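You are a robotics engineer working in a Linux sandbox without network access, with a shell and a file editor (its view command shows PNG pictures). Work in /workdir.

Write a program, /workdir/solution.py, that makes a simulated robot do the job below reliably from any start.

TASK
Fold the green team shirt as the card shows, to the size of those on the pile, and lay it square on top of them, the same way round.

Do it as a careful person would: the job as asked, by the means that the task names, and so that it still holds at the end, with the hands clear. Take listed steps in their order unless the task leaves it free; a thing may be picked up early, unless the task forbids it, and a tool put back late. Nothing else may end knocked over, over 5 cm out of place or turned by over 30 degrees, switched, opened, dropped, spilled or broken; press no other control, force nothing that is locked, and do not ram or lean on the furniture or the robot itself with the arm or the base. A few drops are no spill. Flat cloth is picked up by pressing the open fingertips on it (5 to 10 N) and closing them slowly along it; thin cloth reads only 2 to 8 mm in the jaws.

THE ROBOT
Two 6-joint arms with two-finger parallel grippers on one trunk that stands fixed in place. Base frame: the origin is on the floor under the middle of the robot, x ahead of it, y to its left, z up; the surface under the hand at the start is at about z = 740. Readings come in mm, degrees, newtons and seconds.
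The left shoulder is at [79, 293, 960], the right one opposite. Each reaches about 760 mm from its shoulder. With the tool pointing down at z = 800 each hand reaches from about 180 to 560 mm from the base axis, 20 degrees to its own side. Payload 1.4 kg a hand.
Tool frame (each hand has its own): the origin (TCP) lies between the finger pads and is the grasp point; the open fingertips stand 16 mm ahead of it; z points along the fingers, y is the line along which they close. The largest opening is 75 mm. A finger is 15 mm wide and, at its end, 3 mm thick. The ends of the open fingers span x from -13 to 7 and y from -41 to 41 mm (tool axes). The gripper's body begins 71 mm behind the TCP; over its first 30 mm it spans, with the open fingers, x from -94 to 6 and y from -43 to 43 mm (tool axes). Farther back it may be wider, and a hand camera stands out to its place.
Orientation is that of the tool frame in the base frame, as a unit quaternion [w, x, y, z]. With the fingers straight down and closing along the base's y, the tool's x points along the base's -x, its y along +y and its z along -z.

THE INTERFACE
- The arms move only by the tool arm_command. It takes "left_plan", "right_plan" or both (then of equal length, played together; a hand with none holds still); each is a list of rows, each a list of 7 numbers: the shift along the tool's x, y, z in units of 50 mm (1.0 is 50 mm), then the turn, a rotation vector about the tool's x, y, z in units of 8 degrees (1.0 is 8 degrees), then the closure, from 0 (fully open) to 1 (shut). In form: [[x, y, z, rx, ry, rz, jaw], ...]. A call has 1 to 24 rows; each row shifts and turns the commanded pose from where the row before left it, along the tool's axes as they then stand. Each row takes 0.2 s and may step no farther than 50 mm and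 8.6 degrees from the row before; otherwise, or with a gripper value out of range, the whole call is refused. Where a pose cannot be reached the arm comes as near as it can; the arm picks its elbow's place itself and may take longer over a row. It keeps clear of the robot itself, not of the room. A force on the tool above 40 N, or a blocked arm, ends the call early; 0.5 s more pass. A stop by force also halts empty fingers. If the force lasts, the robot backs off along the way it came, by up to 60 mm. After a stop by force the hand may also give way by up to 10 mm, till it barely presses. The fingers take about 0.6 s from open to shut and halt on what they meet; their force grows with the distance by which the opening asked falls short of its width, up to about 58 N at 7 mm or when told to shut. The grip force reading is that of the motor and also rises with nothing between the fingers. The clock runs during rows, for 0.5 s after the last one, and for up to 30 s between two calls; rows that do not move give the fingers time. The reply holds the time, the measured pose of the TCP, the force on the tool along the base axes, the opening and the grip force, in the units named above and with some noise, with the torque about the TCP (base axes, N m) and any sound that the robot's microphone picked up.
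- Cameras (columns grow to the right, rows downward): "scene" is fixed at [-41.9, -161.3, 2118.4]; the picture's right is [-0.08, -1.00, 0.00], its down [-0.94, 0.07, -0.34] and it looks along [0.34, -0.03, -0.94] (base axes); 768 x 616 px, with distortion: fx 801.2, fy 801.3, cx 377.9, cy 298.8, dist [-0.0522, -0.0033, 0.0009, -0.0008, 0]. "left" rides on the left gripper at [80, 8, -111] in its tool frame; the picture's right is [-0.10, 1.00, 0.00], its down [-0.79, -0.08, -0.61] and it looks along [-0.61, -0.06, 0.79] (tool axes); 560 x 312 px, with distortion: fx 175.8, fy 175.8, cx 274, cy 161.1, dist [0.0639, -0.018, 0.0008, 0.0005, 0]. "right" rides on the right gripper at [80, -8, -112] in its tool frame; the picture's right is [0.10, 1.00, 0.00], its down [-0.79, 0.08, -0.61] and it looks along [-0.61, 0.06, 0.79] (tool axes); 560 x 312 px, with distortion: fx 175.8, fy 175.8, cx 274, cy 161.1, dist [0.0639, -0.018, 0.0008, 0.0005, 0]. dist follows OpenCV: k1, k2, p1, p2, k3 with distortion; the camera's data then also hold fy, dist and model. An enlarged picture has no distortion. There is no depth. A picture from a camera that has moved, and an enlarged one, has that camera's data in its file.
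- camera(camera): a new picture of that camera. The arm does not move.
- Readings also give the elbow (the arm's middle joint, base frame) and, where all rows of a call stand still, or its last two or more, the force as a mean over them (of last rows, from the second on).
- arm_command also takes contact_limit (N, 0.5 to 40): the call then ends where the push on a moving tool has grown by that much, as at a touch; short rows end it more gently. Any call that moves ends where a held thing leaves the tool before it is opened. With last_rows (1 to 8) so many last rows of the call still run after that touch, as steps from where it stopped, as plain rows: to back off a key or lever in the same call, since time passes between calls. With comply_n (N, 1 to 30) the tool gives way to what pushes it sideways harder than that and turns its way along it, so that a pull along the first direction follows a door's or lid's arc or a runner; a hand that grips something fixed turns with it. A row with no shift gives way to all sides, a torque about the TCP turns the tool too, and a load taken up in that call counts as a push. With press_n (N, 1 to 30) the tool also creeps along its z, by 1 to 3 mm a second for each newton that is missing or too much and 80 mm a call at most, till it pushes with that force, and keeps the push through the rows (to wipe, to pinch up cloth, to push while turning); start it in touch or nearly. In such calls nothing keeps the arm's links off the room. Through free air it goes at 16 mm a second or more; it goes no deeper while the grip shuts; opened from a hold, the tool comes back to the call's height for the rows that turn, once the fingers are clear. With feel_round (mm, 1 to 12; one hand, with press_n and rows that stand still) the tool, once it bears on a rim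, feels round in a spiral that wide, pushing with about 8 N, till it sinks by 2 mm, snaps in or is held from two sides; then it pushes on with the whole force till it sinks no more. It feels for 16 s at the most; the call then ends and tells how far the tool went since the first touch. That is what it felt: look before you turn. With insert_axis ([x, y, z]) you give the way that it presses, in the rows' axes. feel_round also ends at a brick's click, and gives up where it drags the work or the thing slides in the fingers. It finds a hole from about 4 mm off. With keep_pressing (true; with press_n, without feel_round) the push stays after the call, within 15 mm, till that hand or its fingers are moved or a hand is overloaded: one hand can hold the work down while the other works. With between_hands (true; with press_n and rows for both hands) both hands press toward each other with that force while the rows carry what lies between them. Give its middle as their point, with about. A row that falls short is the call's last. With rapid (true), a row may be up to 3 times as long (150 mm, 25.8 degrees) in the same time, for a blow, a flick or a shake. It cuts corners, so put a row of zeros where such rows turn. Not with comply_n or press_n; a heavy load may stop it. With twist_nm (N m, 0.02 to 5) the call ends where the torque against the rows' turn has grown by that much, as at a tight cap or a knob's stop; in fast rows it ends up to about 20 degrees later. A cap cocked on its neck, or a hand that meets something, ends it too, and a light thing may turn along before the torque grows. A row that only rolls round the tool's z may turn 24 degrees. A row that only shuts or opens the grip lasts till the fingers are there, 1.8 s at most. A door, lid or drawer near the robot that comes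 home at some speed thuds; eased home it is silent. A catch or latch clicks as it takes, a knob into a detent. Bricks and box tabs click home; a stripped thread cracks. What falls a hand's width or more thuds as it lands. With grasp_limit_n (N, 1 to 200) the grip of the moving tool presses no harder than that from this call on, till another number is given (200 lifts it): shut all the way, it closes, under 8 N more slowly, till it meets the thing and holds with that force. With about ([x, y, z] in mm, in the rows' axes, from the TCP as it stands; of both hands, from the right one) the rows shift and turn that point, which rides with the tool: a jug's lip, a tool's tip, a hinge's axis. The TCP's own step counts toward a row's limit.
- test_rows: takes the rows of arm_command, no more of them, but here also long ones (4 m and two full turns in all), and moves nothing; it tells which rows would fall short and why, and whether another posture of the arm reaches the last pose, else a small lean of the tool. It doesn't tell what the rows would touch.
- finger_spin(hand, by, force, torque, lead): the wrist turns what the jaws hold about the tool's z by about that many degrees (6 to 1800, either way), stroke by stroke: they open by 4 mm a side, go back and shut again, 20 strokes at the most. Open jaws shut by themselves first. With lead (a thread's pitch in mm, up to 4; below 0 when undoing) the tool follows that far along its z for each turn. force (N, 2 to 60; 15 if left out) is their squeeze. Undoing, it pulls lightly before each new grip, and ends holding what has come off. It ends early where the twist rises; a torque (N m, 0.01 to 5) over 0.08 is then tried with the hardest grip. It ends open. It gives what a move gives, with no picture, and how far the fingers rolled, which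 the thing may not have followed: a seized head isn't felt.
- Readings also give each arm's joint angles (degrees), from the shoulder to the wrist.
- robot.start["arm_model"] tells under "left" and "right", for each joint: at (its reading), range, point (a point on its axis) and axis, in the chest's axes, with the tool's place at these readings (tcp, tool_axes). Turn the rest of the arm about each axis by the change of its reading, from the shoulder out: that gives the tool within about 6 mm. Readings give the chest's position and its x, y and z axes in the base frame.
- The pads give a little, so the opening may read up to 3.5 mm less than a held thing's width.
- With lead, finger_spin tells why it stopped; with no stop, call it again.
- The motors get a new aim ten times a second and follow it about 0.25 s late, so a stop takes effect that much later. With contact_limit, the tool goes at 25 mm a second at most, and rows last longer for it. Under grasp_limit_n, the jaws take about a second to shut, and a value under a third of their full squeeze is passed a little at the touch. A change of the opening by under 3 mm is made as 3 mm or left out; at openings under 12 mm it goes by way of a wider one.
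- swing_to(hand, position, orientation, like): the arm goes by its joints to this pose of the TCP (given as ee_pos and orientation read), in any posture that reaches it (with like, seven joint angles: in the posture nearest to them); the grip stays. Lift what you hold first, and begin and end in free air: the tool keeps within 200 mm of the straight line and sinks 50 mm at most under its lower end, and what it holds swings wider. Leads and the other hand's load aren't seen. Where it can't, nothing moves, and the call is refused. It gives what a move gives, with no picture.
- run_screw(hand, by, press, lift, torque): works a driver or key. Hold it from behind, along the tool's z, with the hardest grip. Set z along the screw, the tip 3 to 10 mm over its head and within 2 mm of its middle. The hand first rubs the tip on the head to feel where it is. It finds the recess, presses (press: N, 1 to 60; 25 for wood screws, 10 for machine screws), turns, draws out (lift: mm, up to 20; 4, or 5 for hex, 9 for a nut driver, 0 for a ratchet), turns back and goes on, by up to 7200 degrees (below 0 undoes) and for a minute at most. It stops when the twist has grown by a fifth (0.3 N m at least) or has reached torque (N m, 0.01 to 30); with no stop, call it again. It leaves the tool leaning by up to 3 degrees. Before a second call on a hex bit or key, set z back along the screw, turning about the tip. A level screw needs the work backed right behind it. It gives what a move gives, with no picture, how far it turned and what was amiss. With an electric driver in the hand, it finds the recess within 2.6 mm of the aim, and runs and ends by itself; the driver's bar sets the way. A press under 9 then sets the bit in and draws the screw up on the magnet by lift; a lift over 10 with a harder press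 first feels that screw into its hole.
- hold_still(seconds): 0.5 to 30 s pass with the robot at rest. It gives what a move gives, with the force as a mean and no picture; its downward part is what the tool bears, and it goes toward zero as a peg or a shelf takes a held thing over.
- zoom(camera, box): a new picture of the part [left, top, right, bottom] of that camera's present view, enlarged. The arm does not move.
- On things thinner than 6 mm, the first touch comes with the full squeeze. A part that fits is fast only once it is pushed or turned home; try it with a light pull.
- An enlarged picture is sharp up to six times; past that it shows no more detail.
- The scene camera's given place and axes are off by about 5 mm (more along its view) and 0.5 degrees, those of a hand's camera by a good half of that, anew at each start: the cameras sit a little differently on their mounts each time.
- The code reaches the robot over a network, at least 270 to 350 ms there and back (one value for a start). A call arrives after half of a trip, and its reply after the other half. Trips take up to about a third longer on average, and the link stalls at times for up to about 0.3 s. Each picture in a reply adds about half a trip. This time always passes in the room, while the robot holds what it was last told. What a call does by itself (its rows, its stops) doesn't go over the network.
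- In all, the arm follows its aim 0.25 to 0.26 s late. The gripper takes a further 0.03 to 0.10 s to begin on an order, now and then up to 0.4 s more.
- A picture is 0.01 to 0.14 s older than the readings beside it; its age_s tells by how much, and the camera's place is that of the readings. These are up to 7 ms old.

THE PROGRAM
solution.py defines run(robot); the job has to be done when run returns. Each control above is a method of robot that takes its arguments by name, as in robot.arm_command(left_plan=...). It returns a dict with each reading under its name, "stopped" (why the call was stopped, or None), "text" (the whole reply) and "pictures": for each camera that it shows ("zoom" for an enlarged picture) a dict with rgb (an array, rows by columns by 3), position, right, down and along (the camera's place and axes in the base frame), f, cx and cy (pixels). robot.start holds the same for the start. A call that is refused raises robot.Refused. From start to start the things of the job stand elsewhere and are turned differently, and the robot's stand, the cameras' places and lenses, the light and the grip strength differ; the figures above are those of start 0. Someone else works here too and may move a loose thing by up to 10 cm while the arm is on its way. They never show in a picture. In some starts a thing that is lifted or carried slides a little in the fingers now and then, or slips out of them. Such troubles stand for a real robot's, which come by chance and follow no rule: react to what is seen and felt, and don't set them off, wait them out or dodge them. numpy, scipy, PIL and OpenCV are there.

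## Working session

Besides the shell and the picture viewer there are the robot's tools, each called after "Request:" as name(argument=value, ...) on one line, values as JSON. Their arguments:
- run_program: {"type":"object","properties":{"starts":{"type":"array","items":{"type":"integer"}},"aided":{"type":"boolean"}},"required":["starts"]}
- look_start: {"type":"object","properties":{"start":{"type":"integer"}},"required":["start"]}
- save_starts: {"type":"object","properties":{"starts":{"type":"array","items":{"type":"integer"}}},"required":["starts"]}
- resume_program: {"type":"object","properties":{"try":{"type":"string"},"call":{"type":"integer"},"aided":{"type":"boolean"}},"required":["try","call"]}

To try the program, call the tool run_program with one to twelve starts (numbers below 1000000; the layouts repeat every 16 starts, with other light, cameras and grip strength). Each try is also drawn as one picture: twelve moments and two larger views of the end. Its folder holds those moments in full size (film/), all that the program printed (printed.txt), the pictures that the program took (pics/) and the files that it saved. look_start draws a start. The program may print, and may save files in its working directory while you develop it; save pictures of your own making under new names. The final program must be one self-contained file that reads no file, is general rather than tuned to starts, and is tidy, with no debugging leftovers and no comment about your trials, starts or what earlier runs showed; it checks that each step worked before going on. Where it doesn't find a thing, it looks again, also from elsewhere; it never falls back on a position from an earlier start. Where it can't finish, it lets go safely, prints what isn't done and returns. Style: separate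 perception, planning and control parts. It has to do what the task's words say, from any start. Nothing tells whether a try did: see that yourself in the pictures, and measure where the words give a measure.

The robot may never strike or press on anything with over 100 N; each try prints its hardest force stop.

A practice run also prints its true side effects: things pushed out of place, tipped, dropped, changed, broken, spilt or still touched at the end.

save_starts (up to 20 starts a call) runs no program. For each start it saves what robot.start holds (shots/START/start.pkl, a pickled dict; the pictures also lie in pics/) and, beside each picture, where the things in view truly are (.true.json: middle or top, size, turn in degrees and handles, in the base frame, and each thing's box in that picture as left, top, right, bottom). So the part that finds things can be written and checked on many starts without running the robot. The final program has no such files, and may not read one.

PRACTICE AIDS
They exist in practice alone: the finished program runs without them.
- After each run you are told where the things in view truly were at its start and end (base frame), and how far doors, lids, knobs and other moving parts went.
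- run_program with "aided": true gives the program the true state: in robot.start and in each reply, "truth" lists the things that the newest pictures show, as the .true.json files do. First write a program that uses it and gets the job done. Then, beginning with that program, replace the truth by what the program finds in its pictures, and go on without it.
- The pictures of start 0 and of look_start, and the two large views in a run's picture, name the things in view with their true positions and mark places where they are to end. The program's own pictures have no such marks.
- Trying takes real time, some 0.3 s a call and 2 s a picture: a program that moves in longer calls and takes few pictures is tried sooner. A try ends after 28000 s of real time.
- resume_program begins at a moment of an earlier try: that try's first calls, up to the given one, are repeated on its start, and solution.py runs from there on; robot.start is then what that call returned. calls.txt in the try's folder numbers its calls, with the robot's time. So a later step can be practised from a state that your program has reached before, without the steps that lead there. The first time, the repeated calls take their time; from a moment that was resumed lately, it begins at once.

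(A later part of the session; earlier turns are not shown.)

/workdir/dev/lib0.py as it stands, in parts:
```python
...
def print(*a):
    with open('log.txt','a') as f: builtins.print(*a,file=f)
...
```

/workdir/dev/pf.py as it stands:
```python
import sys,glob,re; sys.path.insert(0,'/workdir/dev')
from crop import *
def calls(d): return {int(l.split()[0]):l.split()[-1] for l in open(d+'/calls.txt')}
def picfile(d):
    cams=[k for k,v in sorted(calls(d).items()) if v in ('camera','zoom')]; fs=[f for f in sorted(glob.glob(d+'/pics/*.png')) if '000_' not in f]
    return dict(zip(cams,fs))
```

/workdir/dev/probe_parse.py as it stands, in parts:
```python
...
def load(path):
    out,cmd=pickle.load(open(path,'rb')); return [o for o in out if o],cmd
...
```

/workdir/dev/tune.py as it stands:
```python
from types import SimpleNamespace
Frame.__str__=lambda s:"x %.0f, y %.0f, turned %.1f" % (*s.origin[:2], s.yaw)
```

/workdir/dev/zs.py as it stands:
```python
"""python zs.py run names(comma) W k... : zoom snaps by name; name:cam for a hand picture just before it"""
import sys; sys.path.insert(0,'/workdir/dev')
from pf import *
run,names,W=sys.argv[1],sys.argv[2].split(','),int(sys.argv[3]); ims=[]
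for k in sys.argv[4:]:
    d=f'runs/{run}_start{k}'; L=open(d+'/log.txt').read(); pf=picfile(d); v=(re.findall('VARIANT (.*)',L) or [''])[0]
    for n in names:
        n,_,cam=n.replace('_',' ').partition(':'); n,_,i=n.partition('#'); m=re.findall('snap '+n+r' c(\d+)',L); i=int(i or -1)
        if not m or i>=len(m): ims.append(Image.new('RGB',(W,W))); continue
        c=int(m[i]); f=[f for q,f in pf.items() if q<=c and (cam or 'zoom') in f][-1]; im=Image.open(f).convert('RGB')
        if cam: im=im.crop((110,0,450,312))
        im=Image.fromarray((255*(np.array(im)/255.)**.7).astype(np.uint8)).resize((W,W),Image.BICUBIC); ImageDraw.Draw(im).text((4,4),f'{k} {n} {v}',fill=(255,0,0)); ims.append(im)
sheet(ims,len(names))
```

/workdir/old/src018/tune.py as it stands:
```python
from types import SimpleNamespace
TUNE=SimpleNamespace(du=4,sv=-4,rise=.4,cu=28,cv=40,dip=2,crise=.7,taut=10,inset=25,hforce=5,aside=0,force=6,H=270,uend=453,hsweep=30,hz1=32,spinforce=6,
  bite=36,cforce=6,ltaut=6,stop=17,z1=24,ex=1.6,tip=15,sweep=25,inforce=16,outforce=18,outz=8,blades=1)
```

```bash
cd /workdir && ls runs | grep ^021; cat dev/zz.py dev/laid.py dev/tab.py; ls start0 start0/pics; ls *.png 2>/dev/null; ls runs/021_start272
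```

```text
021_start263
021_start272
021_start274
021_start275
021_start276
021_start277
021_start278
021_start280
021_start282
021_start283
021_start284
021_start287
"""python zz.py run name[#i][:cam] cols W k... : one snap per start, as a grid"""
import sys,subprocess
from PIL import Image
run,name,cols,W=sys.argv[1],sys.argv[2],int(sys.argv[3]),int(sys.argv[4]); ks=sys.argv[5:]
if not ks:
    import glob; ks=sorted((d.split('start')[1] for d in glob.glob(f'/workdir/runs/{run}_start*')),key=int)
subprocess.run(['python','/workdir/dev/zs.py',run,name,str(W),*ks],check=True)
im=Image.open('/tmp/a.png'); w=im.size[0]; rows=-(-len(ks)//cols); o=Image.new('RGB',(cols*w,rows*W))
for i in range(len(ks)): o.paste(im.crop((0,i*W,w,(i+1)*W)),((i%cols)*w,(i//cols)*W))
o.save('/tmp/a.png')
"""python dev/laid.py run which(0 first look, -1 last) cols k... : top views of the laid shirt in the true pile frame"""
exec(open('/workdir/dev/replay.py').read())
run,which,cols=sys.argv[1],int(sys.argv[2]),int(sys.argv[3]); ks=sys.argv[4:] or sorted((d.split('start')[1] for d in glob.glob(f'/workdir/runs/{run}_start*')),key=int)
ims=[]; res=float(os.environ.get('RES',.8)); H=160
for k in ks:
    R=Run(f'/workdir/runs/{run}_start{k}'); st=R.steps('find_laid')
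    if not st: continue
    a,b,F,_=st[which]; V=R.views(a,b,False)
    piles=re.findall(r'    pile x (-?\d+), y (-?\d+), turned (-?[\d.]+)',R.L); x,y,t=map(float,piles[-1]); P=Frame((x,y),t,802) if which==0 else Frame(F.origin,F.yaw,802)
    U,W=np.meshgrid(np.arange(H,-H,-res),np.arange(H,-H,-res),indexing='ij'); G=P.at(U,W,18)
    T=[topview(v,P,820,H,H,res)[0].astype(float) for v in V]
    good=[v.from_above((v.rgb.max(-1)>0).astype(np.float32),G)*(.05+v.from_above((v.cloth|v.table|(v.rgb[...,0]>130)).astype(np.float32),G)) for v in V]
    score=[g*(1+.3*np.sign(W*P.uv(v.place()[0])[1])) if v.camera.spread.size>6 else g*.5 for g,v in zip(good,V)]
    T=[np.clip(t*225/np.percentile(t[t.sum(-1)>0].reshape(-1,3),93,axis=0),0,255) for t in T]
    im=np.ascontiguousarray(np.choose(np.argmax(score,0)[...,None],T).astype(np.uint8)); px=lambda uv:np.c_[(H-uv[:,1])/res,(H-uv[:,0])/res]
    cv2.polylines(im,[px(CORNERS*FOLDED[:2]/2).astype(np.int32)],True,(255,0,0),1)
    im=Image.fromarray(im); ImageDraw.Draw(im).text((3,3),f"{k} "+(re.findall('VARIANT (.*)',R.L) or [''])[0],fill=(255,0,0)); ims.append(im)
w,h=ims[0].size; o=Image.new('RGB',(cols*w,h*-(-len(ims)//cols)))
for i,im in enumerate(ims): o.paste(im,((i%cols)*w,(i//cols)*h))
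o.save('/tmp/a.png')
import sys,re,glob
for d in sorted(glob.glob(f'/workdir/runs/{sys.argv[1]}_*'),key=lambda d:int(d.split('start')[1])):
    L=open(d+'/log.txt').read(); g=lambda p,i=0:(re.findall(p,L) or ['-'])[i]
    print(d.split('start')[1],g('VARIANT (.*)'),'strip',g(r'find_strip.*size (\[.*?\])'),'packet',g(r'find_packet.*size (\[.*?\])',-1),'held',g(r'held print (.*)')[:40].replace('array',''),'strokes',len(re.findall('drag x',L)))
    print('   hem',g(r'snap hem free c\d+ own (.*?) corners'))
    for i in (0,-1): print('   pile',g(r'print at (.*?) \{',i) if i==0 else g(r'print at .*? (true .*?) \{',i))
start0:
pics

start0/pics:
000_left.json
000_left.png
000_right.json
000_right.png
000_scene.json
000_scene.png
calls.txt
film
film.png
log.txt
pics
printed.txt
solution.py
state.pkl
```

```bash
cd /workdir && python dev/zz.py 021 end 4 380 && python dev/tab.py 021 | cut -c1-260
```

```text
263 (26, 20, -21, -8, 27) strip [174.9 196.6 176.5] packet [229.1 188.4] held - strokes 2
   hem [[114,-11,4],[128,15,5],[-16,-47,7],[2,59,14],[127,-12,2]] top 42
   pile [ 6.2 -1.8] -3.0 true [[-115,-73,33],[92,-119,-4],[117,98,1],[-107,104,26],[124,-8,-3]] top 39 [[95,66,6],[91,-49,9],[53,29,12],[26,-45,24],[124,-8,-3]] top 39
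   pile true [[-119,-77,28],[92,-120,-9],[117,92,7],[-114,98,20],[123,-12,-1]] top 36 [[95,66,6],[90,-51,10],[51,25,10],[24,-47,20],[123,-12,-1]] top 36
272 (26, 20, -21, -8, 27) strip [181.1 211.6 188.4] packet [232.6 207.3] held - strokes 2
   hem [[105,-16,4],[116,29,9],[6,-45,10],[17,24,15],[130,-6,2]] top 49
   pile [-6.2  2.5] 1.3 true [[-113,-97,19],[104,-99,9],[98,110,2],[-124,112,19],[111,15,2]] top 36 [[84,49,6],[57,-50,4],[30,45,26],[16,-24,20],[111,15,2]] top 36
   pile true [[-115,-101,15],[100,-112,6],[92,104,7],[-123,107,27],[111,3,2]] top 38 [[83,43,6],[56,-61,3],[28,35,16],[14,-32,19],[111,3,2]] top 38
274 (26, 20, -33, -4, 27) strip [164.2 195.6 175.5] packet [236.3 190.2] held - strokes 2
   hem [[111,-2,4],[121,26,5],[-14,-51,8],[-13,56,12],[132,3,2]] top 54
   pile [  1.  -16.5] -6.5 true [[-104,97,22],[-119,-86,30],[102,-117,-2],[106,100,1],[120,-23,1]] top 38 [[98,20,5],[63,-12,8],[55,45,15],[42,-37,11],[120,-23,1]] top 38
   pile true [[-102,98,23],[-120,-89,28],[103,-118,-5],[107,98,2],[122,-26,1]] top 35 [[99,18,6],[64,-13,6],[55,43,15],[44,-38,9],[122,-26,1]] top 35
275 (26, 20, -12, -14, 27) strip [176.6 201.3 157.9] packet [234.9 193.9] held - strokes 2
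   hem [[97,-8,3],[91,25,6],[-13,-45,12],[18,43,10],[116,-11,2]] top 49
   pile [10.2 17.8] -1.8 true [[-126,-76,22],[112,-99,6],[106,148,-29],[-108,105,8],[132,15,-5]] top 35 [[110,109,-3],[73,-44,12],[46,26,10],[121,88,3],[132,15,-5]] top 35
   pile true [[-122,-84,21],[114,-100,3],[105,147,-27],[-109,102,12],[132,14,-8]] top 34 [[109,110,-3],[77,-46,8],[48,24,6],[119,88,3],[132,14,-8]] top 34
276 (26, 24, -21, -14, 33) strip [167.  175.7 194.1] packet [237.6 185.6] held - strokes 3
   hem [[110,-6,4],[110,22,8],[-9,-41,11],[7,56,15],[129,-8,2]] top 45
   pile -
   pile -
277 (32, 20, -33, -10, 27) strip [177.1 184.8 145.6] packet [237.2 180.1] held - strokes 2
   hem [[88,-12,5],[94,30,6],[-28,-53,11],[8,38,10],[123,0,2]] top 55
   pile [ -5.5 -13.6] -13.7 true [[-140,-58,24],[109,-97,-2],[104,88,6],[-117,104,17],[108,-37,2]] top 43 [[85,64,5],[67,-61,6],[57,-7,7],[46,-21,11],[108,-37,2]] top 43
   pile true [[-143,-61,24],[111,-100,-5],[100,94,11],[-115,103,22],[110,-41,2]] top 38 [[85,64,5],[69,-67,5],[60,-12,5],[47,-23,8],[110,-41,2]] top 38
278 (26, 20, -21, -8, 33) strip [184.1 202.1 166.5] packet [235.9 195.9] held - strokes 2
   hem [[109,-34,6],[122,23,4],[-1,-48,7],[-6,33,19],[125,-1,2]] top 47
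   pile [  8.8 -19. ] -3.2 true [[-118,-86,36],[101,-114,-16],[111,100,6],[-116,84,25],[127,-15,-6]] top 40 [[97,43,7],[73,-64,8],[66,4,13],[44,-39,17],[127,-15,-6]] top 40
   pile true [[-123,-87,26],[117,-100,-10],[111,96,10],[-120,80,24],[128,-16,-5]] top 38 [[97,43,7],[73,-65,5],[66,3,12],[44,-41,11],[128,-16,-5]] top 38
280 (20, 24, -33, -4, 27) strip [159.8 194.4 195.7] packet [238.2 204.2] held - strokes 2
   hem [[104,-5,4],[111,8,4],[-25,-31,11],[-15,45,16],[125,-3,2]] top 45
   pile [ 9.1 -1. ] -0.8 true [[-120,-92,25],[111,-100,-10],[113,119,-4],[-112,100,15],[127,4,-9]] top 38 [[91,22,9],[83,-64,10],[52,-29,12],[47,-18,6],[127,4,-9]] top 38
   pile true [[-119,-94,25],[109,-104,-11],[116,112,0],[-109,100,18],[128,-3,-9]] top 38 [[93,20,8],[83,-68,9],[52,-33,10],[47,-20,7],[128,-3,-9]] top 38
282 (26, 20, -45, -2, 27) strip [190.3 207.4 167.3] packet [240.4 192.1] held - strokes 2
   hem [[118,-41,8],[114,15,7],[-32,-41,13],[-20,35,12],[135,-18,2]] top 52
   pile [ 4.9 -6.9] -5.3 true [[-112,-93,22],[100,-116,-9],[113,91,8],[-116,95,18],[123,-14,-1]] top 39 [[95,60,5],[72,-45,5],[38,24,9],[18,-22,20],[123,-14,-1]] top 39
   pile true [[-114,92,21],[-113,-97,15],[105,-113,-12],[115,84,6],[123,-20,-1]] top 36 [[99,59,5],[73,-52,5],[40,20,9],[18,-27,14],[123,-20,-1]] top 36
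283 (32, 24, -21, -14, 27) strip [186.4 211.9 175. ] packet [233.5 195.9] held - strokes 2
   hem [[120,-34,5],[123,29,4],[7,-47,11],[6,47,18],[132,2,2]] top 49
   pile [ -0.2 -10.2] -2.7 true [[-120,100,29],[-126,-94,15],[112,-87,7],[110,93,5],[118,-2,2]] top 37 [[93,49,8],[76,-57,9],[10,38,13],[8,-43,25],[118,-2,2]] top 37
   pile true [[-118,92,21],[-124,-105,9],[110,-94,3],[104,93,7],[119,-9,2]] top 36 [[94,45,7],[75,-64,8],[10,29,11],[9,-50,16],[119,-9,2]] top 36
284 (26, 20, -21, -8, 33) strip [175.1 207.5 188.6] packet [230.6 212.8] held - strokes 2
   hem [[113,-19,5],[100,21,4],[-28,3,12],[-20,52,14],[118,-8,2]] top 42
   pile [-1.9  8. ] 2.8 true [[-124,-94,28],[97,-106,-8],[110,102,9],[-123,103,28],[118,16,1]] top 38 [[97,64,8],[70,-53,11],[28,-62,18],[9,-27,17],[118,16,1]] top 38
   pile true [[-124,-94,27],[97,-106,-8],[110,100,9],[-123,103,27],[119,15,1]] top 37 [[97,64,8],[69,-53,10],[27,-65,12],[8,-28,14],[119,15,1]] top 37
287 (32, 20, -33, -4, 33) strip [168.6 201.7 191.2] packet [226.  198.7] held - strokes 2
   hem [[133,-12,6],[136,23,4],[-13,-48,8],[6,62,11],[140,0,2]] top 42
   pile [-5.  -0.1] 2.5 true [[-121,97,15],[-122,-93,35],[105,-105,4],[99,105,3],[115,11,2]] top 39 [[92,29,9],[81,-51,8],[34,37,14],[6,-36,15],[115,11,2]] top 39
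   pile true [[-122,94,16],[-122,-97,35],[105,-105,5],[97,104,5],[115,10,2]] top 40 [[91,28,10],[83,-52,8],[32,35,14],[6,-39,13],[115,10,2]] top 40
```

View /tmp/a.png

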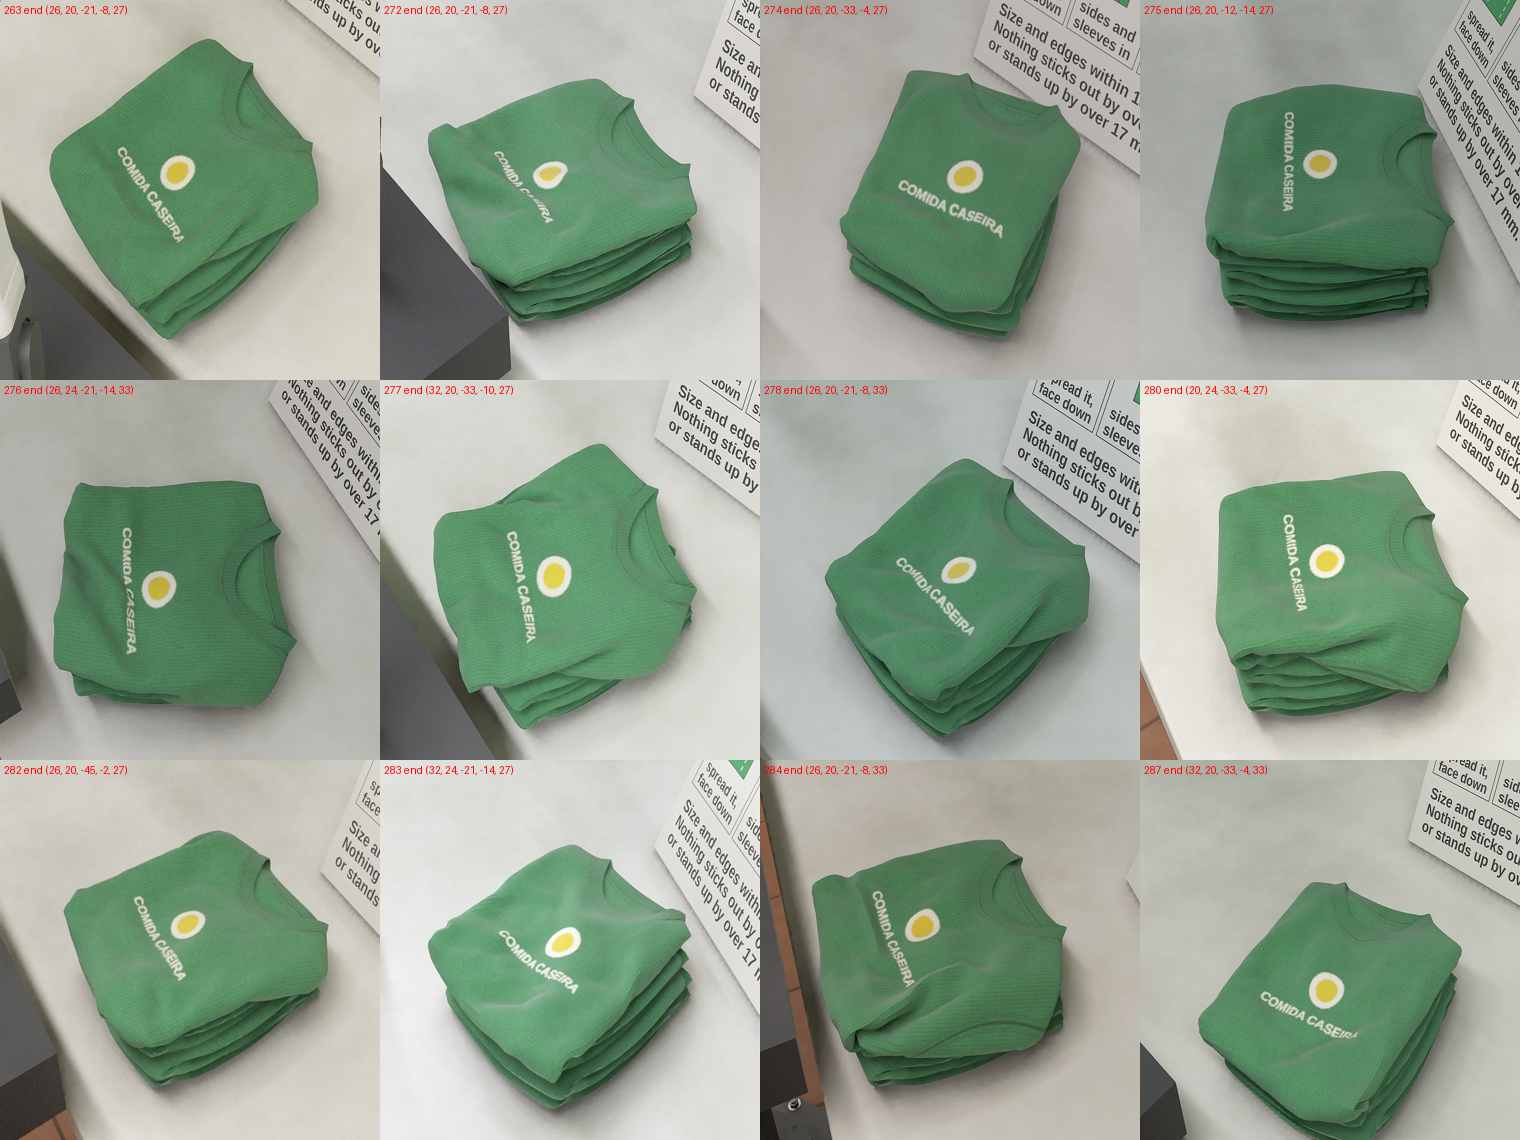

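```bash
cd /workdir && ls shots | head -3; ls runs/021_start284/pics | tail -5; python - <<'E'
import json,glob
f=sorted(glob.glob('/workdir/shots/*/pics/*scene*.true.json'))[0]
d=json.load(open(f)); print(f); print(json.dumps(d)[:2500])
E
tail -12 runs/021_start284/log.txt | cut -c1-400; cat dev/replay.py
```

```text
0
1
10
164_right.png
165_scene.json
165_scene.png
167_zoom.json
167_zoom.png
/workdir/shots/0/pics/000_scene.true.json
{"time_s": 0.0, "things": [{"name": "green team shirt", "centre": [499.0, 65.0, 742.0], "corners": [[238.0, 246.0, 743.0], [241.0, -119.0, 742.0], [628.0, -208.0, 743.0], [624.0, 341.0, 743.0]], "top_z": 747.0, "own_corners": [[241.0, -119.0, 742.0], [238.0, 246.0, 743.0], [624.0, 341.0, 743.0], [628.0, -208.0, 743.0]], "lies_open": 1.0, "neck": [723.0, 67.0, 742.0], "box": [122, 167, 384, 434]}, {"name": "folded team shirt", "centre": [334.0, -324.0, 792.0], "size": [215.0, 244.0, 21.0], "yaw": -103.0, "tilt": 0, "foot_top_z": [781.0, 802.0], "box": [404, 281, 524, 419]}, {"name": "folded team shirt", "centre": [335.0, -340.0, 771.0], "size": [215.0, 244.0, 21.0], "yaw": -101.0, "tilt": 0, "foot_top_z": [759.0, 783.0], "box": [481, 304, 525, 421]}, {"name": "folded team shirt", "centre": [342.0, -333.0, 750.0], "size": [215.0, 244.0, 21.0], "yaw": -104.0, "tilt": 0, "foot_top_z": [738.0, 762.0]}]}
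  c133 t=237.7 rt=1466 right n=19 room=11 at=[ 328. -379.  821.] [ 75. -36.  -0.] err=[ 9.4 -1.3 30.2] F=[1.5, 8.1, 18.3] op=74.4
  c134 t=239.2 rt=1504 right n=3 room=47 at=[ 324. -395.  821.] [ 75. -36.  -1.] err=[11.8 -2.3 30.5] F=[4.6, 8.0, 16.4] op=74.4
  c135 t=241.5 rt=1544 right n=7 room=24 at=[ 321. -393.  904.] [ 75. -40.   0.] err=[-0.1  0.1  0.8] F=[-4.9, -3.1, 0.0] op=74.7
stroke c131-135 cpu 0.1 -> None
  c137 t=248.3 rt=1552 left n=17 room=9 at=[ 309. -235.  971.] [-93.  36.  16.] err=[-2.1 -1.4  2. ] F=[1.8, -1.9, 0.9] op=74.7
  c137 t=248.3 rt=1552 right n=17 room=9 at=[ 305. -444.  969.] [77. 12.  1.] err=[-0.6 -1.  -1.5] F=[-1.0, 0.7, -1.5] op=74.7
find_laid c135-140 cpu 0.1 -> x 331, y -337, turned 2.0 z 827
    print at [ -23.8 -127.2] 4.9 true [[-124,-94,27],[97,-106,-8],[110,100,9],[-123,103,27],[119,15,1]] top 37 [[97,64,8],[69,-53,10],[27,-65,12],[8,-28,14],[119,15,1]] top 37 {2: (332, -335, 792, -1), 1: (335, -342, 771, 0), 0: (340, -338, 750, -3)}
  c141 t=253.8 rt=1560 left n=14 room=7 at=[321. 258. 978.] [-0.  0. -0.] err=[ 1.1 -1.7 -2. ] F=[-3.8, 0.4, -2.5] op=74.7
  c141 t=253.8 rt=1560 right n=14 room=5 at=[319. -59. 984.] [0. 0. 0.] err=[-1.3  1.1  4.1] F=[-1.4, -1.0, 0.0] op=74.7
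do c0-141 cpu 5.9 -> None
  snap end c142 own [[96,73,7],[68,-44,9],[26,-55,11],[7,-18,13],[118,24,0]] top 36 corners [[-126,-84,26],[95,-97,-8],[110,109,8],[-123,113,26],[118,24,0]] top 36
import sys,glob,re,pickle,json,os; sys.path.insert(0,'/workdir/dev')
from pf import *
exec(''.join(open(f).read() for f in sorted(glob.glob('/workdir/src/[a-e]_*.py'))+['/workdir/dev/tune.py']))
np.set_printoptions(precision=1,suppress=True,linewidth=220)
class Run:
    def __init__(s,d):
        s.d=d; s.L=open(d+'/log.txt').read(); s.pf=picfile(d); st=pickle.load(open(d+'/state.pkl','rb'))
        s.arms={h:Arm(h) for h in SIDE}; s.cams={'scene':SceneCamera()}; s.cams['scene'].error[:]=st['errors']['scene']
        for h in SIDE:
            s.arms[h].error[:]=st['errors'][h]; c=HandCamera.__new__(HandCamera); c.arm=s.arms[h]; c.error=c.arm.error; c.offset,c.axes=st['mounts'][h]; s.cams[h]=c
        s.pile=st['pile'] and Frame(st['pile'][0],st['pile'][1],st['pile'][0][2])
    def steps(s,name):
        out=[]
        for m in re.finditer(name+r' c(\d+)-(\d+).*?-> (.*)',s.L):
            g=re.search(r'x (-?\d+), y (-?\d+), turned (-?[\d.]+)',m.group(3))
            out.append((int(m.group(1)),int(m.group(2)),g and Frame([float(g.group(1)),float(g.group(2))],float(g.group(3))),m.group(3)))
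        return out
    def files(s,a,b): return [f for n,f in s.pf.items() if a<n<=b]
    def views(s,a,b,hide=True):
        V=[]
        for f in s.files(a,b):
            n=f[:-4].split('_')[-1]; v=View(s.cams['scene' if n=='zoom' else n],loadpic(f[:-4])); v.file=f; V.append(v)
        if hide: j=Job.__new__(Job); j.pile=s.pile; j.without_pile(V)
        return V
def topview(v,F,z,hu=170,hv=170,res=.8,u0=0):
    U,V=np.meshgrid(np.arange(u0+hu,u0-hu,-res),np.arange(hv,-hv,-res),indexing='ij')
    im=v.from_above(v.rgb,F.at(U,V,z-F.origin[2])); im=(255*(np.clip(im,0,255)/255.)**.7).astype(np.uint8)
    px=lambda uv:np.c_[(hv-uv[:,1])/res,(u0+hu-uv[:,0])/res]
    return np.ascontiguousarray(im),px
```

```bash
cd /workdir && cat src/a_geometry.py src/b_perception.py
```

```text
"""Fold the green team shirt as the card shows and lay it on the pile.

The hands first look at the spread shirt from several sides; its outline tells
where it lies and how far each arm's readings are off. Then the sides and the
sleeves go in, and the hem goes up to the collar. The packet is turned round on
the table, taken by its fold and laid face up on the pile. A pile that both
hands cannot reach is slid nearer for that, and slid back afterwards.

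Units are mm, degrees and newtons. A garment's own axes are u (towards the
collar) and v (to the left of that).
"""
import re
from collections import namedtuple
from contextlib import contextmanager, suppress
from itertools import product

import cv2
import numpy as np
from scipy.spatial.transform import Rotation

# ---------------------------------------------------------------- geometry

TABLE = 740.0
UP = np.array([0.0, 0.0, 1.0])
SIDE = {"left": 1, "right": -1}
OTHER = {"left": "right", "right": "left"}


class GiveUp(Exception):
    """The job cannot go on; the message says why."""


def dot(a, b):
    return (a * b).sum(-1)


def norm(a):
    return np.linalg.norm(a, axis=-1)


def wrap(angle):
    return (angle + 180) % 360 - 180


def heading(yaw):
    a = np.radians(yaw)
    return np.stack([np.cos(a), np.sin(a), 0 * a], -1)


def bearing(vector):
    return np.degrees(np.arctan2(vector[..., 1], vector[..., 0]))


def stacked(*columns):
    return np.stack(np.broadcast_arrays(*columns), -1).astype(float)


def turned(degrees):
    return Rotation.from_rotvec(np.radians(degrees)).as_matrix()


def turn_between(a, b):
    return np.degrees(Rotation.from_matrix(a.T @ b).as_rotvec())


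class Frame:
    """Level axes: u along the given yaw, v to its left, z up from the origin."""

    def __init__(self, origin, yaw, height=TABLE):
        self.origin = np.array([origin[0], origin[1], height], float)
        self.yaw = float(wrap(yaw))
        self.u, self.v = heading(self.yaw), heading(self.yaw + 90)

    def at(self, u, v, z=0.0):
        return self.origin + stacked(u, v, z) @ np.array([self.u, self.v, UP])

    def uv(self, points):
        offset = np.asarray(points, float)[..., :2] - self.origin[:2]
        return offset @ np.array([self.u[:2], self.v[:2]]).T

    def moved(self, u=0.0, v=0.0, turn=0.0):
        return Frame(self.at(u, v), self.yaw + turn, self.origin[2])


# -------------------------------------------------------------- kinematics

BASE = {hand: np.array([60.0, 300.0 * s, 960.0]) for hand, s in SIDE.items()}
SHOULDER, UPPER_ARM, FOREARM, WRIST = 20.0, 264.0, 252.2, 74.0
ELBOW_BEND = 0.2402
TOOL = np.array([44.0, 0.0, 166.6])       # the TCP from the wrist, tool axes
STIFFNESS = np.array([80.0, 80.0, 80.0, 10.0, 10.0, 10.0]) * 1000   # N mm/rad
PLATFORM = np.array([[-300.0, -470.0, 788.0], [167.0, 470.0, 862.0]])
HULL = np.array([                         # spheres round the hand: x, y, z, r
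    [82, 0, -113, 34], [-85, 35, -85, 17], [-85, -35, -85, 17],
    [0, 35, -80, 17], [0, -35, -80, 17], [-44, 35, -85, 17],
    [-44, -35, -85, 17], [0, 25, 5, 8], [0, -25, 5, 8], [-44, 0, -160, 42],
], float)


def orient(angles):
    """Tool axes for (yaw, lean, roll); at zero the fingers point down.

    The fingers close across the yaw. Lean swings them forward along it, and
    roll swings them to its left.
    """
    angles = np.asarray(angles, float)
    euler = (angles[..., [0, 2, 1]] * [1, 1, -1]).reshape(-1, 3)
    axes = Rotation.from_euler("ZXY", euler, degrees=True).as_matrix()
    return (axes * [-1, 1, -1]).reshape(angles.shape[:-1] + (3, 3))


def inverse(hand, position, axes):
    """Joint angles for a tool pose, and the room left before full stretch."""
    x, z = axes[..., 0], axes[..., 2]
    wrist = position - axes @ TOOL - BASE[hand]
    swing = bearing(wrist)
    out, across = heading(swing), heading(swing + 90)
    pitch = np.arctan2(dot(z, out), z[..., 2]) % (2 * np.pi)
    link = np.sin(pitch)[..., None] * out + np.cos(pitch)[..., None] * UP
    reach = wrist - WRIST * link - SHOULDER * out
    a, b = UPPER_ARM, FOREARM
    d = np.clip(norm(reach), 30, a + b - 0.1)
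    shoulder = (np.arctan2(dot(reach, out), reach[..., 2])
                - np.arccos((a * a + d * d - b * b) / (2 * a * d)))
    elbow = np.pi + ELBOW_BEND - np.arccos((a * a + b * b - d * d) / (2 * a * b))
    unrolled = np.cross(across, link)
    sway = np.arcsin(np.clip(dot(z, across), -1, 1))
    spin = np.arctan2(dot(x, np.cross(z, unrolled)), dot(x, unrolled))
    rest = np.degrees([shoulder, elbow, pitch - shoulder - elbow, sway, spin])
    return np.stack([swing, *rest], -1), a + b - norm(reach)


def forward(hand, joints):
    """The tool's position and axes at these joint angles."""
    out, across = heading(joints[..., 0]), heading(joints[..., 0] + 90)
    q = np.moveaxis(np.radians(joints), -1, 0)[..., None]

    def along(pitch):
        return np.sin(pitch) * out + np.cos(pitch) * UP

    link = along(q[1] + q[2] + q[3])
    wrist = (BASE[hand] + SHOULDER * out + UPPER_ARM * along(q[1])
             + FOREARM * along(q[1] + q[2] - ELBOW_BEND) + WRIST * link)
    z = np.cos(q[4]) * link + np.sin(q[4]) * across
    unrolled = along(q[1] + q[2] + q[3] + np.pi / 2)
    x = np.cos(q[5]) * unrolled + np.sin(q[5]) * np.cross(z, unrolled)
    axes = np.stack([x, np.cross(z, x), z], -1)
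    return wrist + axes @ TOOL, axes


def box_distance(points, box):
    d = np.maximum(box[0] - points, points - box[1])
    return norm(np.maximum(d, 0)) + np.minimum(d.max(-1), 0)


class Arm:
    """One arm, with the errors of its readings and of its camera's place.

    error holds six joint offsets, a shift of the base and one of the camera.
    """

    spread = np.array([1, 1.5, 1.5, 3, 3, 3, 8, 8, 6, 2.5, 2.5, 2.5], float)

    def __init__(self, hand):
        self.hand = hand
        self.error = np.zeros(12)

    def pose(self, joints, error=None):
        """Where the tool truly is when the motors read these angles."""
        error = self.error if error is None else error
        position, axes = forward(self.hand, joints + error[:6])
        return position + error[6:9], axes

    def joints(self, position, axes):
        """The motor angles that truly bring the tool to this pose."""
        joints, _ = inverse(self.hand, position - self.error[6:9], axes)
        return joints - self.error[:6]

    def margin(self, position, axes):
        """How far a pose keeps from the joints' ends and the robot's body."""
        q, slack = inverse(self.hand, position - self.error[6:9], axes)
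        q = q - self.error[:6]
        position, axes = forward(self.hand, q)
        spheres = position[..., None, :] + np.swapaxes(axes @ HULL[:, :3].T, -1, -2)
        radius = HULL[:, 3]
        out, pitch = heading(q[..., 0]), np.radians(q[..., 1:2])
        upper = (np.sin(pitch) * out + np.cos(pitch) * UP)[..., None, :]
        offset = spheres - (BASE[self.hand] + SHOULDER * out)[..., None, :]
        offset -= np.clip(dot(offset, upper), 0, UPPER_ARM)[..., None] * upper
        foot = spheres - BASE[self.hand]
        foot[..., 2] = np.maximum(foot[..., 2], 0)
        return np.min([
            slack / 1.5, (q[..., 2] - 14) / 2, 175 - q[..., 2], 88 - abs(q[..., 3]),
            88 - abs(q[..., 4]), 118 - abs(q[..., 5]),
            (box_distance(spheres, PLATFORM) - radius).min(-1),
            (norm(offset) - 48 - radius).min(-1),
            (norm(foot) - 50 - radius).min(-1)], 0)

    def pressing(self, joints, point, force):
        """The aim at which the soft joints press a tool point down that hard."""
        position, axes = forward(self.hand, joints + np.eye(7, 6) * 0.1)
        height = (position + axes @ point)[:, 2]
        lever = (height[:6] - height[6]) / np.radians(0.1)
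        return joints - np.degrees(force * lever / STIFFNESS)


# -------------------------------------------------------------- perception

HALF_SHIRT = [(0, 182), (294, 181), (281, 217), (378, 280), (418, 220),
              (452, 158), (486, 73), (498, 57), (486, 31), (481, 0)]
CUFF = np.array([359.0, 231.0])               # where a sleeve is pinched
RIM = TABLE + 4                               # the height of the spread shirt's rim
DISC_AREA = 520.0
MAP_CELL = 8.0
MAP_X, MAP_Y = np.meshgrid(np.arange(0, 1000, MAP_CELL),
                           np.arange(-900, 900, MAP_CELL), indexing="ij")


def mirrored(half):
    """A closed outline from its left half, given from hem to collar."""
    return np.array(list(half) + [(u, -v) for u, v in half[::-1] if v] + half[:1], float)


def spread_outline(_size=()):
    return mirrored(HALF_SHIRT)


def flank_outline(side, _size=()):
    """One side of the spread shirt, from the middle of the hem past the collar."""
    return np.r_[[(0, 0)], spread_outline()[:13]][::side] * [1, side]


def sleeve_outline(side, swing):
    """One sleeve and the collar; swing is the sleeve's shift (u, v) and its turn."""
    outline = spread_outline()[2:13]
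    outline[:3] = Frame(CUFF + swing[:2], swing[2]).at(*(outline[:3] - CUFF).T)[:, :2]
    outline[3] += 0.35 * np.asarray(swing[:2])
    return outline[::side] * [1, side]


def strip_outline(size):
    """The shirt with its sides in; size is its width at hem, waist and shoulders."""
    hem, waist, shoulder = np.divide(size, 2)
    top = np.interp(shoulder, [73, 158], [486, 452])
    return mirrored([(0, hem), (240, waist), (top, shoulder)] + HALF_SHIRT[6:])


def collar_outline(size):
    """The top end of that strip, which stays on the table as the hem rises."""
    outline = strip_outline(size)[1:-2]
    outline[[0, -1]] += 0.6 * (outline[[1, -2]] - outline[[0, -1]])
    return outline


def packet_outline(size):
    """The folded shirt about its middle; size is its length and width."""
    u, v = np.divide(size, 2)
    return mirrored([(-u, v - 10), (10 - u, v), (u - 15, v), (u, v - 15)])


def sample(image, pixels):
    x, y = np.nan_to_num(pixels, nan=-9).astype(np.float32).reshape(-1, 2).T
    return cv2.remap(image, x[None], y[None], cv2.INTER_LINEAR).reshape(pixels.shape[:-1])


class SceneCamera:
    """The fixed camera; error is a shift and a turn of its given place."""

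    spread = np.array([6, 6, 8, 0.5, 0.5, 0.5], float)

    def __init__(self):
        self.error = np.zeros(6)

    def stance(self, position, axes):
        return position, axes

    def place(self, stance, error):
        return stance[0] + error[:3], turned(error[3:]) @ stance[1]


class HandCamera:
    """A camera on a gripper; it shares the errors of its arm."""

    spread = Arm.spread

    def __init__(self, arm, tool, picture):
        self.arm, self.error = arm, arm.error
        self.offset = tool[1].T @ (np.asarray(picture["position"]) - tool[0])
        self.axes = tool[1].T @ picture_axes(picture)

    def stance(self, position, axes):
        tool = axes @ self.axes.T
        return inverse(self.arm.hand, position - tool @ self.offset, tool)[0]

    def place(self, stance, error):
        position, axes = self.arm.pose(stance, error)
        return position + axes @ (self.offset + error[9:]), axes @ self.axes


def picture_axes(picture):
    return np.column_stack([picture[k] for k in ("right", "down", "along")])


class View:
    """One picture: which pixels are cloth or table, and where the two meet."""

    def __init__(self, camera, picture):
        self.camera = camera
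        self.stance = camera.stance(np.asarray(picture["position"], float),
                                    picture_axes(picture))
        self.lens = np.array([[picture["f"], 0, picture["cx"]],
                              [0, picture.get("fy", picture["f"]), picture["cy"]],
                              [0, 0, 1]], float)
        self.dist = np.array(picture.get("dist", np.zeros(5)), float)
        self.rgb = cv2.GaussianBlur(picture["rgb"].astype(np.float32), (0, 0), 0.7)
        red, green, blue = cv2.split(self.rgb)
        self.greenness = (green - (red + blue) / 2) / (red + green + blue + 10)
        self.pale = np.minimum(np.minimum(red, green), blue)
        self.cloth = (self.greenness > 0.11) & (green > 1.15 * red)
        self.table = (self.greenness < 0.045) & (self.pale > max(0.6 * np.percentile(self.pale, 90), 70))
        self.rim, self.beyond_rim = self._find_rim()

    def _find_rim(self):
        """Rays to the cloth's rim against the table, and to a pixel outside."""
        mask = self.cloth.astype(np.uint8)
        contours = cv2.findContours(mask, cv2.RETR_LIST, cv2.CHAIN_APPROX_NONE)[0]
        contours = [c[::3, 0] for c in contours if len(c) > 60]
        if not contours:
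            return np.zeros((0, 3)), np.zeros((0, 3))
        pixels = np.concatenate(contours).astype(np.float32)
        soft = cv2.GaussianBlur(mask.astype(np.float32), (0, 0), 1.5)
        normal = -stacked(*[sample(cv2.Sobel(soft, -1, *d), pixels) for d in ((1, 0), (0, 1))])
        normal /= norm(normal)[:, None] + 1e-9
        inside, outside, farther = (sample(self.pale, pixels + k * normal) for k in (-3, 4, 12))
        bright = np.maximum(1.8 * inside + 15, 75)
        lit, shaded = outside > bright, (farther > bright) & (outside > inside)
        keep = (lit | shaded) & (sample(self.greenness, pixels + 4 * normal) < 0.05)
        profile = stacked(*[sample(self.pale, pixels + k * normal)
                            for k in np.arange(-2, 3.1, 0.5)])
        share = np.clip((profile - inside[:, None]) / (outside - inside + 1e-6)[:, None], 0, 1)
        pixels = (pixels + normal * np.where(lit, 3.25 - 0.5 * share.sum(1), 0.5)[:, None])[keep]
        return self.rays(pixels), self.rays(pixels + normal[keep])

    def rays(self, pixels):
        if len(pixels) == 0:
            return np.zeros((0, 3))
        flat = cv2.undistortPoints(np.asarray(pixels, float)[:, None], self.lens, self.dist)
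        return stacked(*flat[:, 0].T, 1)

    def place(self, error=None):
        return self.camera.place(self.stance, self.camera.error if error is None else error)

    def land(self, rays, height, error=None):
        """Where these rays meet a level plane."""
        origin, axes = self.place(error)
        way = rays @ axes.T
        return origin + way * ((height - origin[2]) / np.minimum(way[:, 2:], -1e-3))

    def pixels(self, points):
        origin, axes = self.place()
        local = (points - origin) @ axes
        flat = local[..., :2] / np.where(local[..., 2:] > 1, local[..., 2:], np.nan)
        r2 = dot(flat, flat)
        r2 = np.where(r2 < 3.6, r2, np.nan)
        flat = flat * (1 + self.dist[0] * r2 + self.dist[1] * r2 ** 2)[..., None]
        return flat * np.diag(self.lens)[:2] + self.lens[:2, 2]

    def hide(self, corners):
        """Leave out whatever shows within the solid that has these corners."""
        corners = np.asarray(corners, float)
        between = np.linspace(corners[:, None], corners[None], 9).reshape(-1, 3)
        pixels = self.pixels(between)
        pixels = pixels[np.isfinite(pixels).all(1)]
        if len(pixels) < 3:
            return
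        mask = np.zeros(self.cloth.shape, np.uint8)
        cv2.fillConvexPoly(mask, cv2.convexHull(pixels.astype(np.int32)), 1)
        self.cloth, self.table = self.cloth & (mask == 0), self.table & (mask == 0)
        if len(self.rim):
            origin, axes = self.place()
            keep = sample(mask, self.pixels(origin + 100 * self.rim @ axes.T)) == 0
            self.rim, self.beyond_rim = self.rim[keep], self.beyond_rim[keep]

    def from_above(self, image, points):
        x, y = cv2.split(np.nan_to_num(self.pixels(points), nan=-9).astype(np.float32))
        return cv2.remap(image, x, y, cv2.INTER_LINEAR)


def cloth_map(views, height):
    """A map of the table: 1 where cloth shows, -1 where the bare top does."""
    grid = stacked(MAP_X, MAP_Y, height)
    votes = [view.from_above(view.cloth.astype(np.float32) - view.table, grid) for view in views]
    return np.clip(np.sum(votes, 0), -1, 1)


def search(seen, outline, yaws, near, radius):
    """The place near a point at which an outline best matches the map.

    Returns its frame and a score, which is 1 for a full and perfect view.
    """
    half = int(norm(outline).max() / MAP_CELL) + 5
    allowed = np.hypot(MAP_X - near[0], MAP_Y - near[1]) <= radius
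    best = (None, -np.inf)
    for yaw in yaws:
        corners = Frame((0, 0), yaw).at(*outline.T)[:, [1, 0]] / MAP_CELL + half
        inside = np.zeros((2 * half + 1,) * 2, np.uint8)
        cv2.fillPoly(inside, [np.round(corners * 16).astype(np.int32)], 1, shift=4)
        band = cv2.dilate(inside, np.ones((7, 7), np.uint8)) - inside
        kernel = (inside / inside.sum() - band / band.sum()).astype(np.float32) / 2
        score = cv2.filter2D(seen, -1, kernel, borderType=cv2.BORDER_CONSTANT)
        cell = np.unravel_index(np.where(allowed, score, -9).argmax(), score.shape)
        if score[cell] > best[1]:
            best = Frame((MAP_X[cell], MAP_Y[cell]), yaw), float(score[cell])
    return best


def outline_sides(outline):
    """The start, the span and the outward normal of each side."""
    span = np.diff(outline, axis=0)
    return outline[:-1], span, stacked(-span[:, 1], span[:, 0]) / (norm(span)[:, None] + 1e-9)


def match_rim(view, frame, outline, height, gate, error=None):
    """Pair rim points with the outline's sides.

    Returns which points, their sides, their noise, and how far outside they
    seem because a thick edge, seen aslant, hides the table behind it.
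    """
    points = frame.uv(view.land(view.rim, height, error))
    outward = frame.uv(view.land(view.beyond_rim, height, error)) - points
    start, span, normal = outline_sides(outline)
    origin = view.place(error)[0]
    slant = (points - frame.uv(origin)) @ normal.T / (origin[2] - height)
    blur = (height - RIM) * np.maximum(slant, -0.3 * slant)
    bulge = (height - RIM) * (np.hypot(1, slant) - 1 + 0.5 * np.maximum(slant, 0))
    offset = points[:, None] - start - bulge[..., None] * normal
    share = np.clip(dot(offset, span) / (dot(span, span) + 1e-9), 0, 1)
    distance = norm(offset - share[..., None] * span)
    step = outward @ normal.T
    distance[step < 0.45 * norm(outward)[:, None]] = np.inf
    pairs = np.arange(len(points)), distance.argmin(1)
    pixel = step[pairs]
    index = np.flatnonzero((distance[pairs] < gate * np.clip(pixel, 1, 2.5)) & (pixel < 7))
    noise = norm(stacked(pixel, 1.5, blur[pairs]))
    return index, pairs[1][index], noise[index], bulge[pairs][index]


Fit = namedtuple("Fit", "frame size doubt")


def fit_outline(views, frame, shape, size=(), leeway=(), height=RIM,
                gates=(20, 14, 9, 6, 4, 4), calibrate=False):
    """Lay an outline, shape(size), on the rims that the views show.

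    leeway says how far each size may differ from the given one. With
    calibrate, the cameras' errors are found too. The result also holds the
    doubt that is left about the least certain corner.
    """
    cameras = list(dict.fromkeys(v.camera for v in views)) if calibrate else []
    own = 3 + len(size)
    ends = np.cumsum([own] + [len(c.error) for c in cameras])
    slot = {c: slice(a, b) for c, a, b in zip(cameras, ends, ends[1:])}
    x = np.concatenate([frame.origin[:2], [frame.yaw], size] + [c.error for c in cameras])
    expected = np.concatenate([x[:own], np.zeros(len(x) - own)])
    spread = np.concatenate([[40, 40, 12], leeway] + [c.spread for c in cameras])

    def error(view, x):
        return x[slot[view.camera]] if calibrate else None

    def misfit(points, sides, x):
        start, _, normal = outline_sides(shape(x[3:own]))
        return dot(Frame(x, x[2]).uv(points) - start[sides], normal[sides])

    for gate in gates:
        stiffness = np.diag(spread ** -2.0)
        pull = (expected - x) / spread ** 2
        outline = shape(x[3:own])
        for view in (v for v in views if len(v.rim)):
            index, sides, noise, bulge = match_rim(view, Frame(x, x[2]), outline, height, gate, error(view, x))
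            if len(index) < 8:
                continue
            points = view.land(view.rim[index], height, error(view, x))
            now = misfit(points, sides, x)
            slope = np.zeros((len(index), len(x)))
            for k, nudged in enumerate(x + 0.01 * np.eye(len(x))):
                if k < own:
                    slope[:, k] = (misfit(points, sides, nudged) - now) / 0.01
                elif slot[view.camera].start <= k < slot[view.camera].stop:
                    moved = view.land(view.rim[index], height, error(view, nudged))
                    slope[:, k] = (misfit(moved, sides, x) - now) / 0.01
            now -= bulge
            weight = min(1, 30 / len(index)) / noise ** 2 / (1 + (now / noise / gate * 3) ** 2)
            stiffness += slope.T @ (slope * weight[:, None])
            pull -= slope.T @ (now * weight)
        x = x + np.linalg.solve(stiffness, pull)
    for camera in cameras:
        camera.error[:] = x[slot[camera]]
    corners = np.array([Frame(y, y[2]).at(*shape(y[3:own]).T).ravel() for y in x + 0.01 * np.eye(own + 1, len(x), -1)])
    slope = (corners[1:] - corners[0]).T / 0.01
    doubt = np.sqrt(dot(slope @ np.linalg.inv(stiffness)[:own, :own], slope).max())
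    return Fit(Frame(x, x[2]), x[3:own], doubt)


def see_print(view, height):
    """The chest prints in a view, taken to lie level at about this height.

    Each is a frame at the print's disc, with u pointing away from its line of
    text, and the size of a pixel there.
    """
    red, green, blue = cv2.split(view.rgb)
    yellow = (blue < 0.55 * green) & (red > 0.92 * green) & (red > 70)
    _, _, stats, middles = cv2.connectedComponentsWithStats(yellow.astype(np.uint8))
    found = []
    for area, middle in zip(stats[1:, cv2.CC_STAT_AREA], middles[1:]):
        disc, right, below = view.land(view.rays(middle + np.eye(3, 2, -1)), height)
        pixel = np.sqrt(norm(np.cross(right - disc, below - disc)))
        if area < 12 or not 0.45 < area * pixel ** 2 / DISC_AREA < 1.8:
            continue
        ring = disc + np.array([[16], [26]])[..., None] * heading(np.arange(0, 360, 10))
        if view.from_above(view.greenness, ring)[1].mean() < 0.1:
            continue
        white, ground = np.median(view.from_above(view.pale, ring), 1)
        yaws = np.arange(0, 360, 2.0)
        reach, along = np.arange(-54, -17, 2.0), np.r_[-56:-19:2, 20:57:2]
        grid = (disc + reach[:, None, None, None] * heading(yaws)[:, None]
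                + along[:, None] * heading(yaws + 90)[:, None])
        ink = view.from_above(view.pale, grid.reshape(len(reach), -1, 3))
        ink = ink.reshape(len(reach), len(yaws), 2, -1).mean(-1) - ground
        line = (ink[7:12].mean(0) - np.maximum(ink[:3].mean(0), ink[-3:].mean(0))).min(-1)
        if white < ground + 30 or line.max() < 0.12 * (white - ground):
            continue
        ink = np.maximum(ink[:, line.argmax()] - 0.3 * line.max(), 1e-3)
        right_end, left_end = reach @ ink / ink.sum(0)
        yaw = yaws[line.argmax()] + np.degrees((right_end - left_end) / 76)
        found.append((Frame(disc, yaw, height), pixel))
    return found


def locate_print(views, height, near, radius, doubt=15.0):
    """The frame of the print near a point, or None if no view shows one.

    Its height is found from the views too; doubt is how far from the given
    height it may be.
    """
    stiffness, pull = np.diag([0, 0, doubt ** -2.0]), UP * height / doubt ** 2
    facing = np.zeros(3)
    for view in views:
        for frame, pixel in see_print(view, height):
            if norm(frame.uv(near)) < radius:
                way = frame.origin - view.place()[0]
                weight = 1 / (1 + pixel ** 2 + (dot(way, way) / 250 ** 2))
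                across = weight * (np.eye(3) - np.outer(way, way) / dot(way, way))
                stiffness, pull = stiffness + across, pull + across @ frame.origin
                facing += weight * frame.u
    if not facing.any():
        return None
    disc = np.linalg.solve(stiffness, pull)
    return Frame(disc, bearing(facing), disc[2])


def covered(views, frame, corner, size):
    """The share of a patch of the table that the views show under cloth."""
    u, v = np.meshgrid(*np.linspace(corner, np.add(corner, size), 8).T)
    cloth, table = (sum(view.from_above(getattr(view, kind).astype(np.float32), frame.at(u, v, 3)).sum()
                        for view in views) for kind in ("cloth", "table"))
    return (cloth + 1) / (cloth + table + 2)


def bare_area(view, frame, outline, slack=12):
    """The area in cm2 well within an outline in which a view shows bare table."""
    low, high = outline.min(0) - slack, outline.max(0) + slack
    u, v = np.mgrid[low[0]:high[0]:4, low[1]:high[1]:4]
    inside = np.zeros(u.shape, np.uint8)
    cv2.fillPoly(inside, [np.round((outline - low)[:, ::-1] * 4).astype(np.int32)], 1, shift=4)
    inside = cv2.erode(inside, np.ones((slack // 2 + 1,) * 2, np.uint8)) > 0
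    table = view.from_above(view.table.astype(np.float32), frame.at(u, v, RIM - TABLE))
    return 0.16 * (inside & (table > 0.5)).sum()
```

```bash
cd /workdir && grep -l "held print" runs/*/log.txt | head -20; grep -h -A0 "held print" runs/*/log.txt | cut -c1-220 | head -20; for f in $(grep -l "held print" runs/*/log.txt | head -14); do grep -h "print at" $f | head -1 | cut -c1-60; done; grep -n "held" dev/*.py | cut -c1-260
```

```text
runs/017_start225/log.txt
runs/018_start240/log.txt
runs/018_start241/log.txt
runs/018_start242/log.txt
runs/018_start243/log.txt
runs/018_start245/log.txt
runs/018_start246/log.txt
runs/018_start247/log.txt
runs/018_start248/log.txt
runs/018_start250/log.txt
runs/018_start251/log.txt
runs/018_start255/log.txt
   held print (array([20.1,  3.8]), 2.42729866373935, np.float64(827.9292245080715))
--
   held print (array([-2.1,  4.8]), 3.650450385984499, np.float64(827.8714457406727))
--
   held print None
--
   held print None
--
   held print (array([16.9,  6. ]), 1.2162538324778325, np.float64(827.8384969385141))
--
   held print (array([16.7, 14.5]), 2.1787696287554468, np.float64(827.7581580019246))
--
   held print (array([10.2, -4.8]), -2.9056708009814827, np.float64(827.8475349354879))
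--
   held print (array([13.5, -0.8]), -0.40800173106927673, np.float64(816.7647348977748))
--
   held print (array([ 18.6, -13.9]), -3.7257713113133093, np.float64(820.6910788114828))
--
   held print (array([21.7,  5.4]), 2.596906103591266, np.float64(827.9257544500966))
--
    print at [21.3 -1.7] -0.2 true [[-118,84,13],[-116,-96,3
    print at [15.5  9.6] 1.8 true [[-123,-100,27],[105,-108,
    print at [15.5 -5.5] -2.4 true [[-119,99,16],[-123,-106,
    print at [13.5 -7.7] -3.1 true [[-116,109,8],[-127,-97,2
    print at [16.9 13.1] 3.1 true [[-113,-107,25],[113,-97,7
    print at [23.5  5.1] 2.6 true [[-120,-95,21],[113,-109,2
    print at [16.6 -0.9] -1.9 true [[-126,-99,28],[96,-120,-
    print at [16.9 -6.4] -1.2 true [[-114,-105,33],[107,-108
    print at [ 20.3 -12.6] -5.3 true [[-122,-103,24],[95,-12
    print at [25.7  2.2] 2.7 true [[-125,98,13],[-117,-102,1
    print at [  5.9 -10.3] -0.1 true [[-126,104,14],[-136,-1
    print at [22.1 -6. ] -4.3 true [[-101,91,16],[-118,-99,1
dev/e3.py:15:    A.play({h:[arc(i/N) for i in range(N+1)]}); A.pic(h); print('held',local(F,A.truth[0]))
dev/tab.py:4:    print(d.split('start')[1],g('VARIANT (.*)'),'strip',g(r'find_strip.*size (\[.*?\])'),'packet',g(r'find_packet.*size (\[.*?\])',-1),'held',g(r'held print (.*)')[:40].replace('array',''),'strokes',len(re.findall('drag x',L)))
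```

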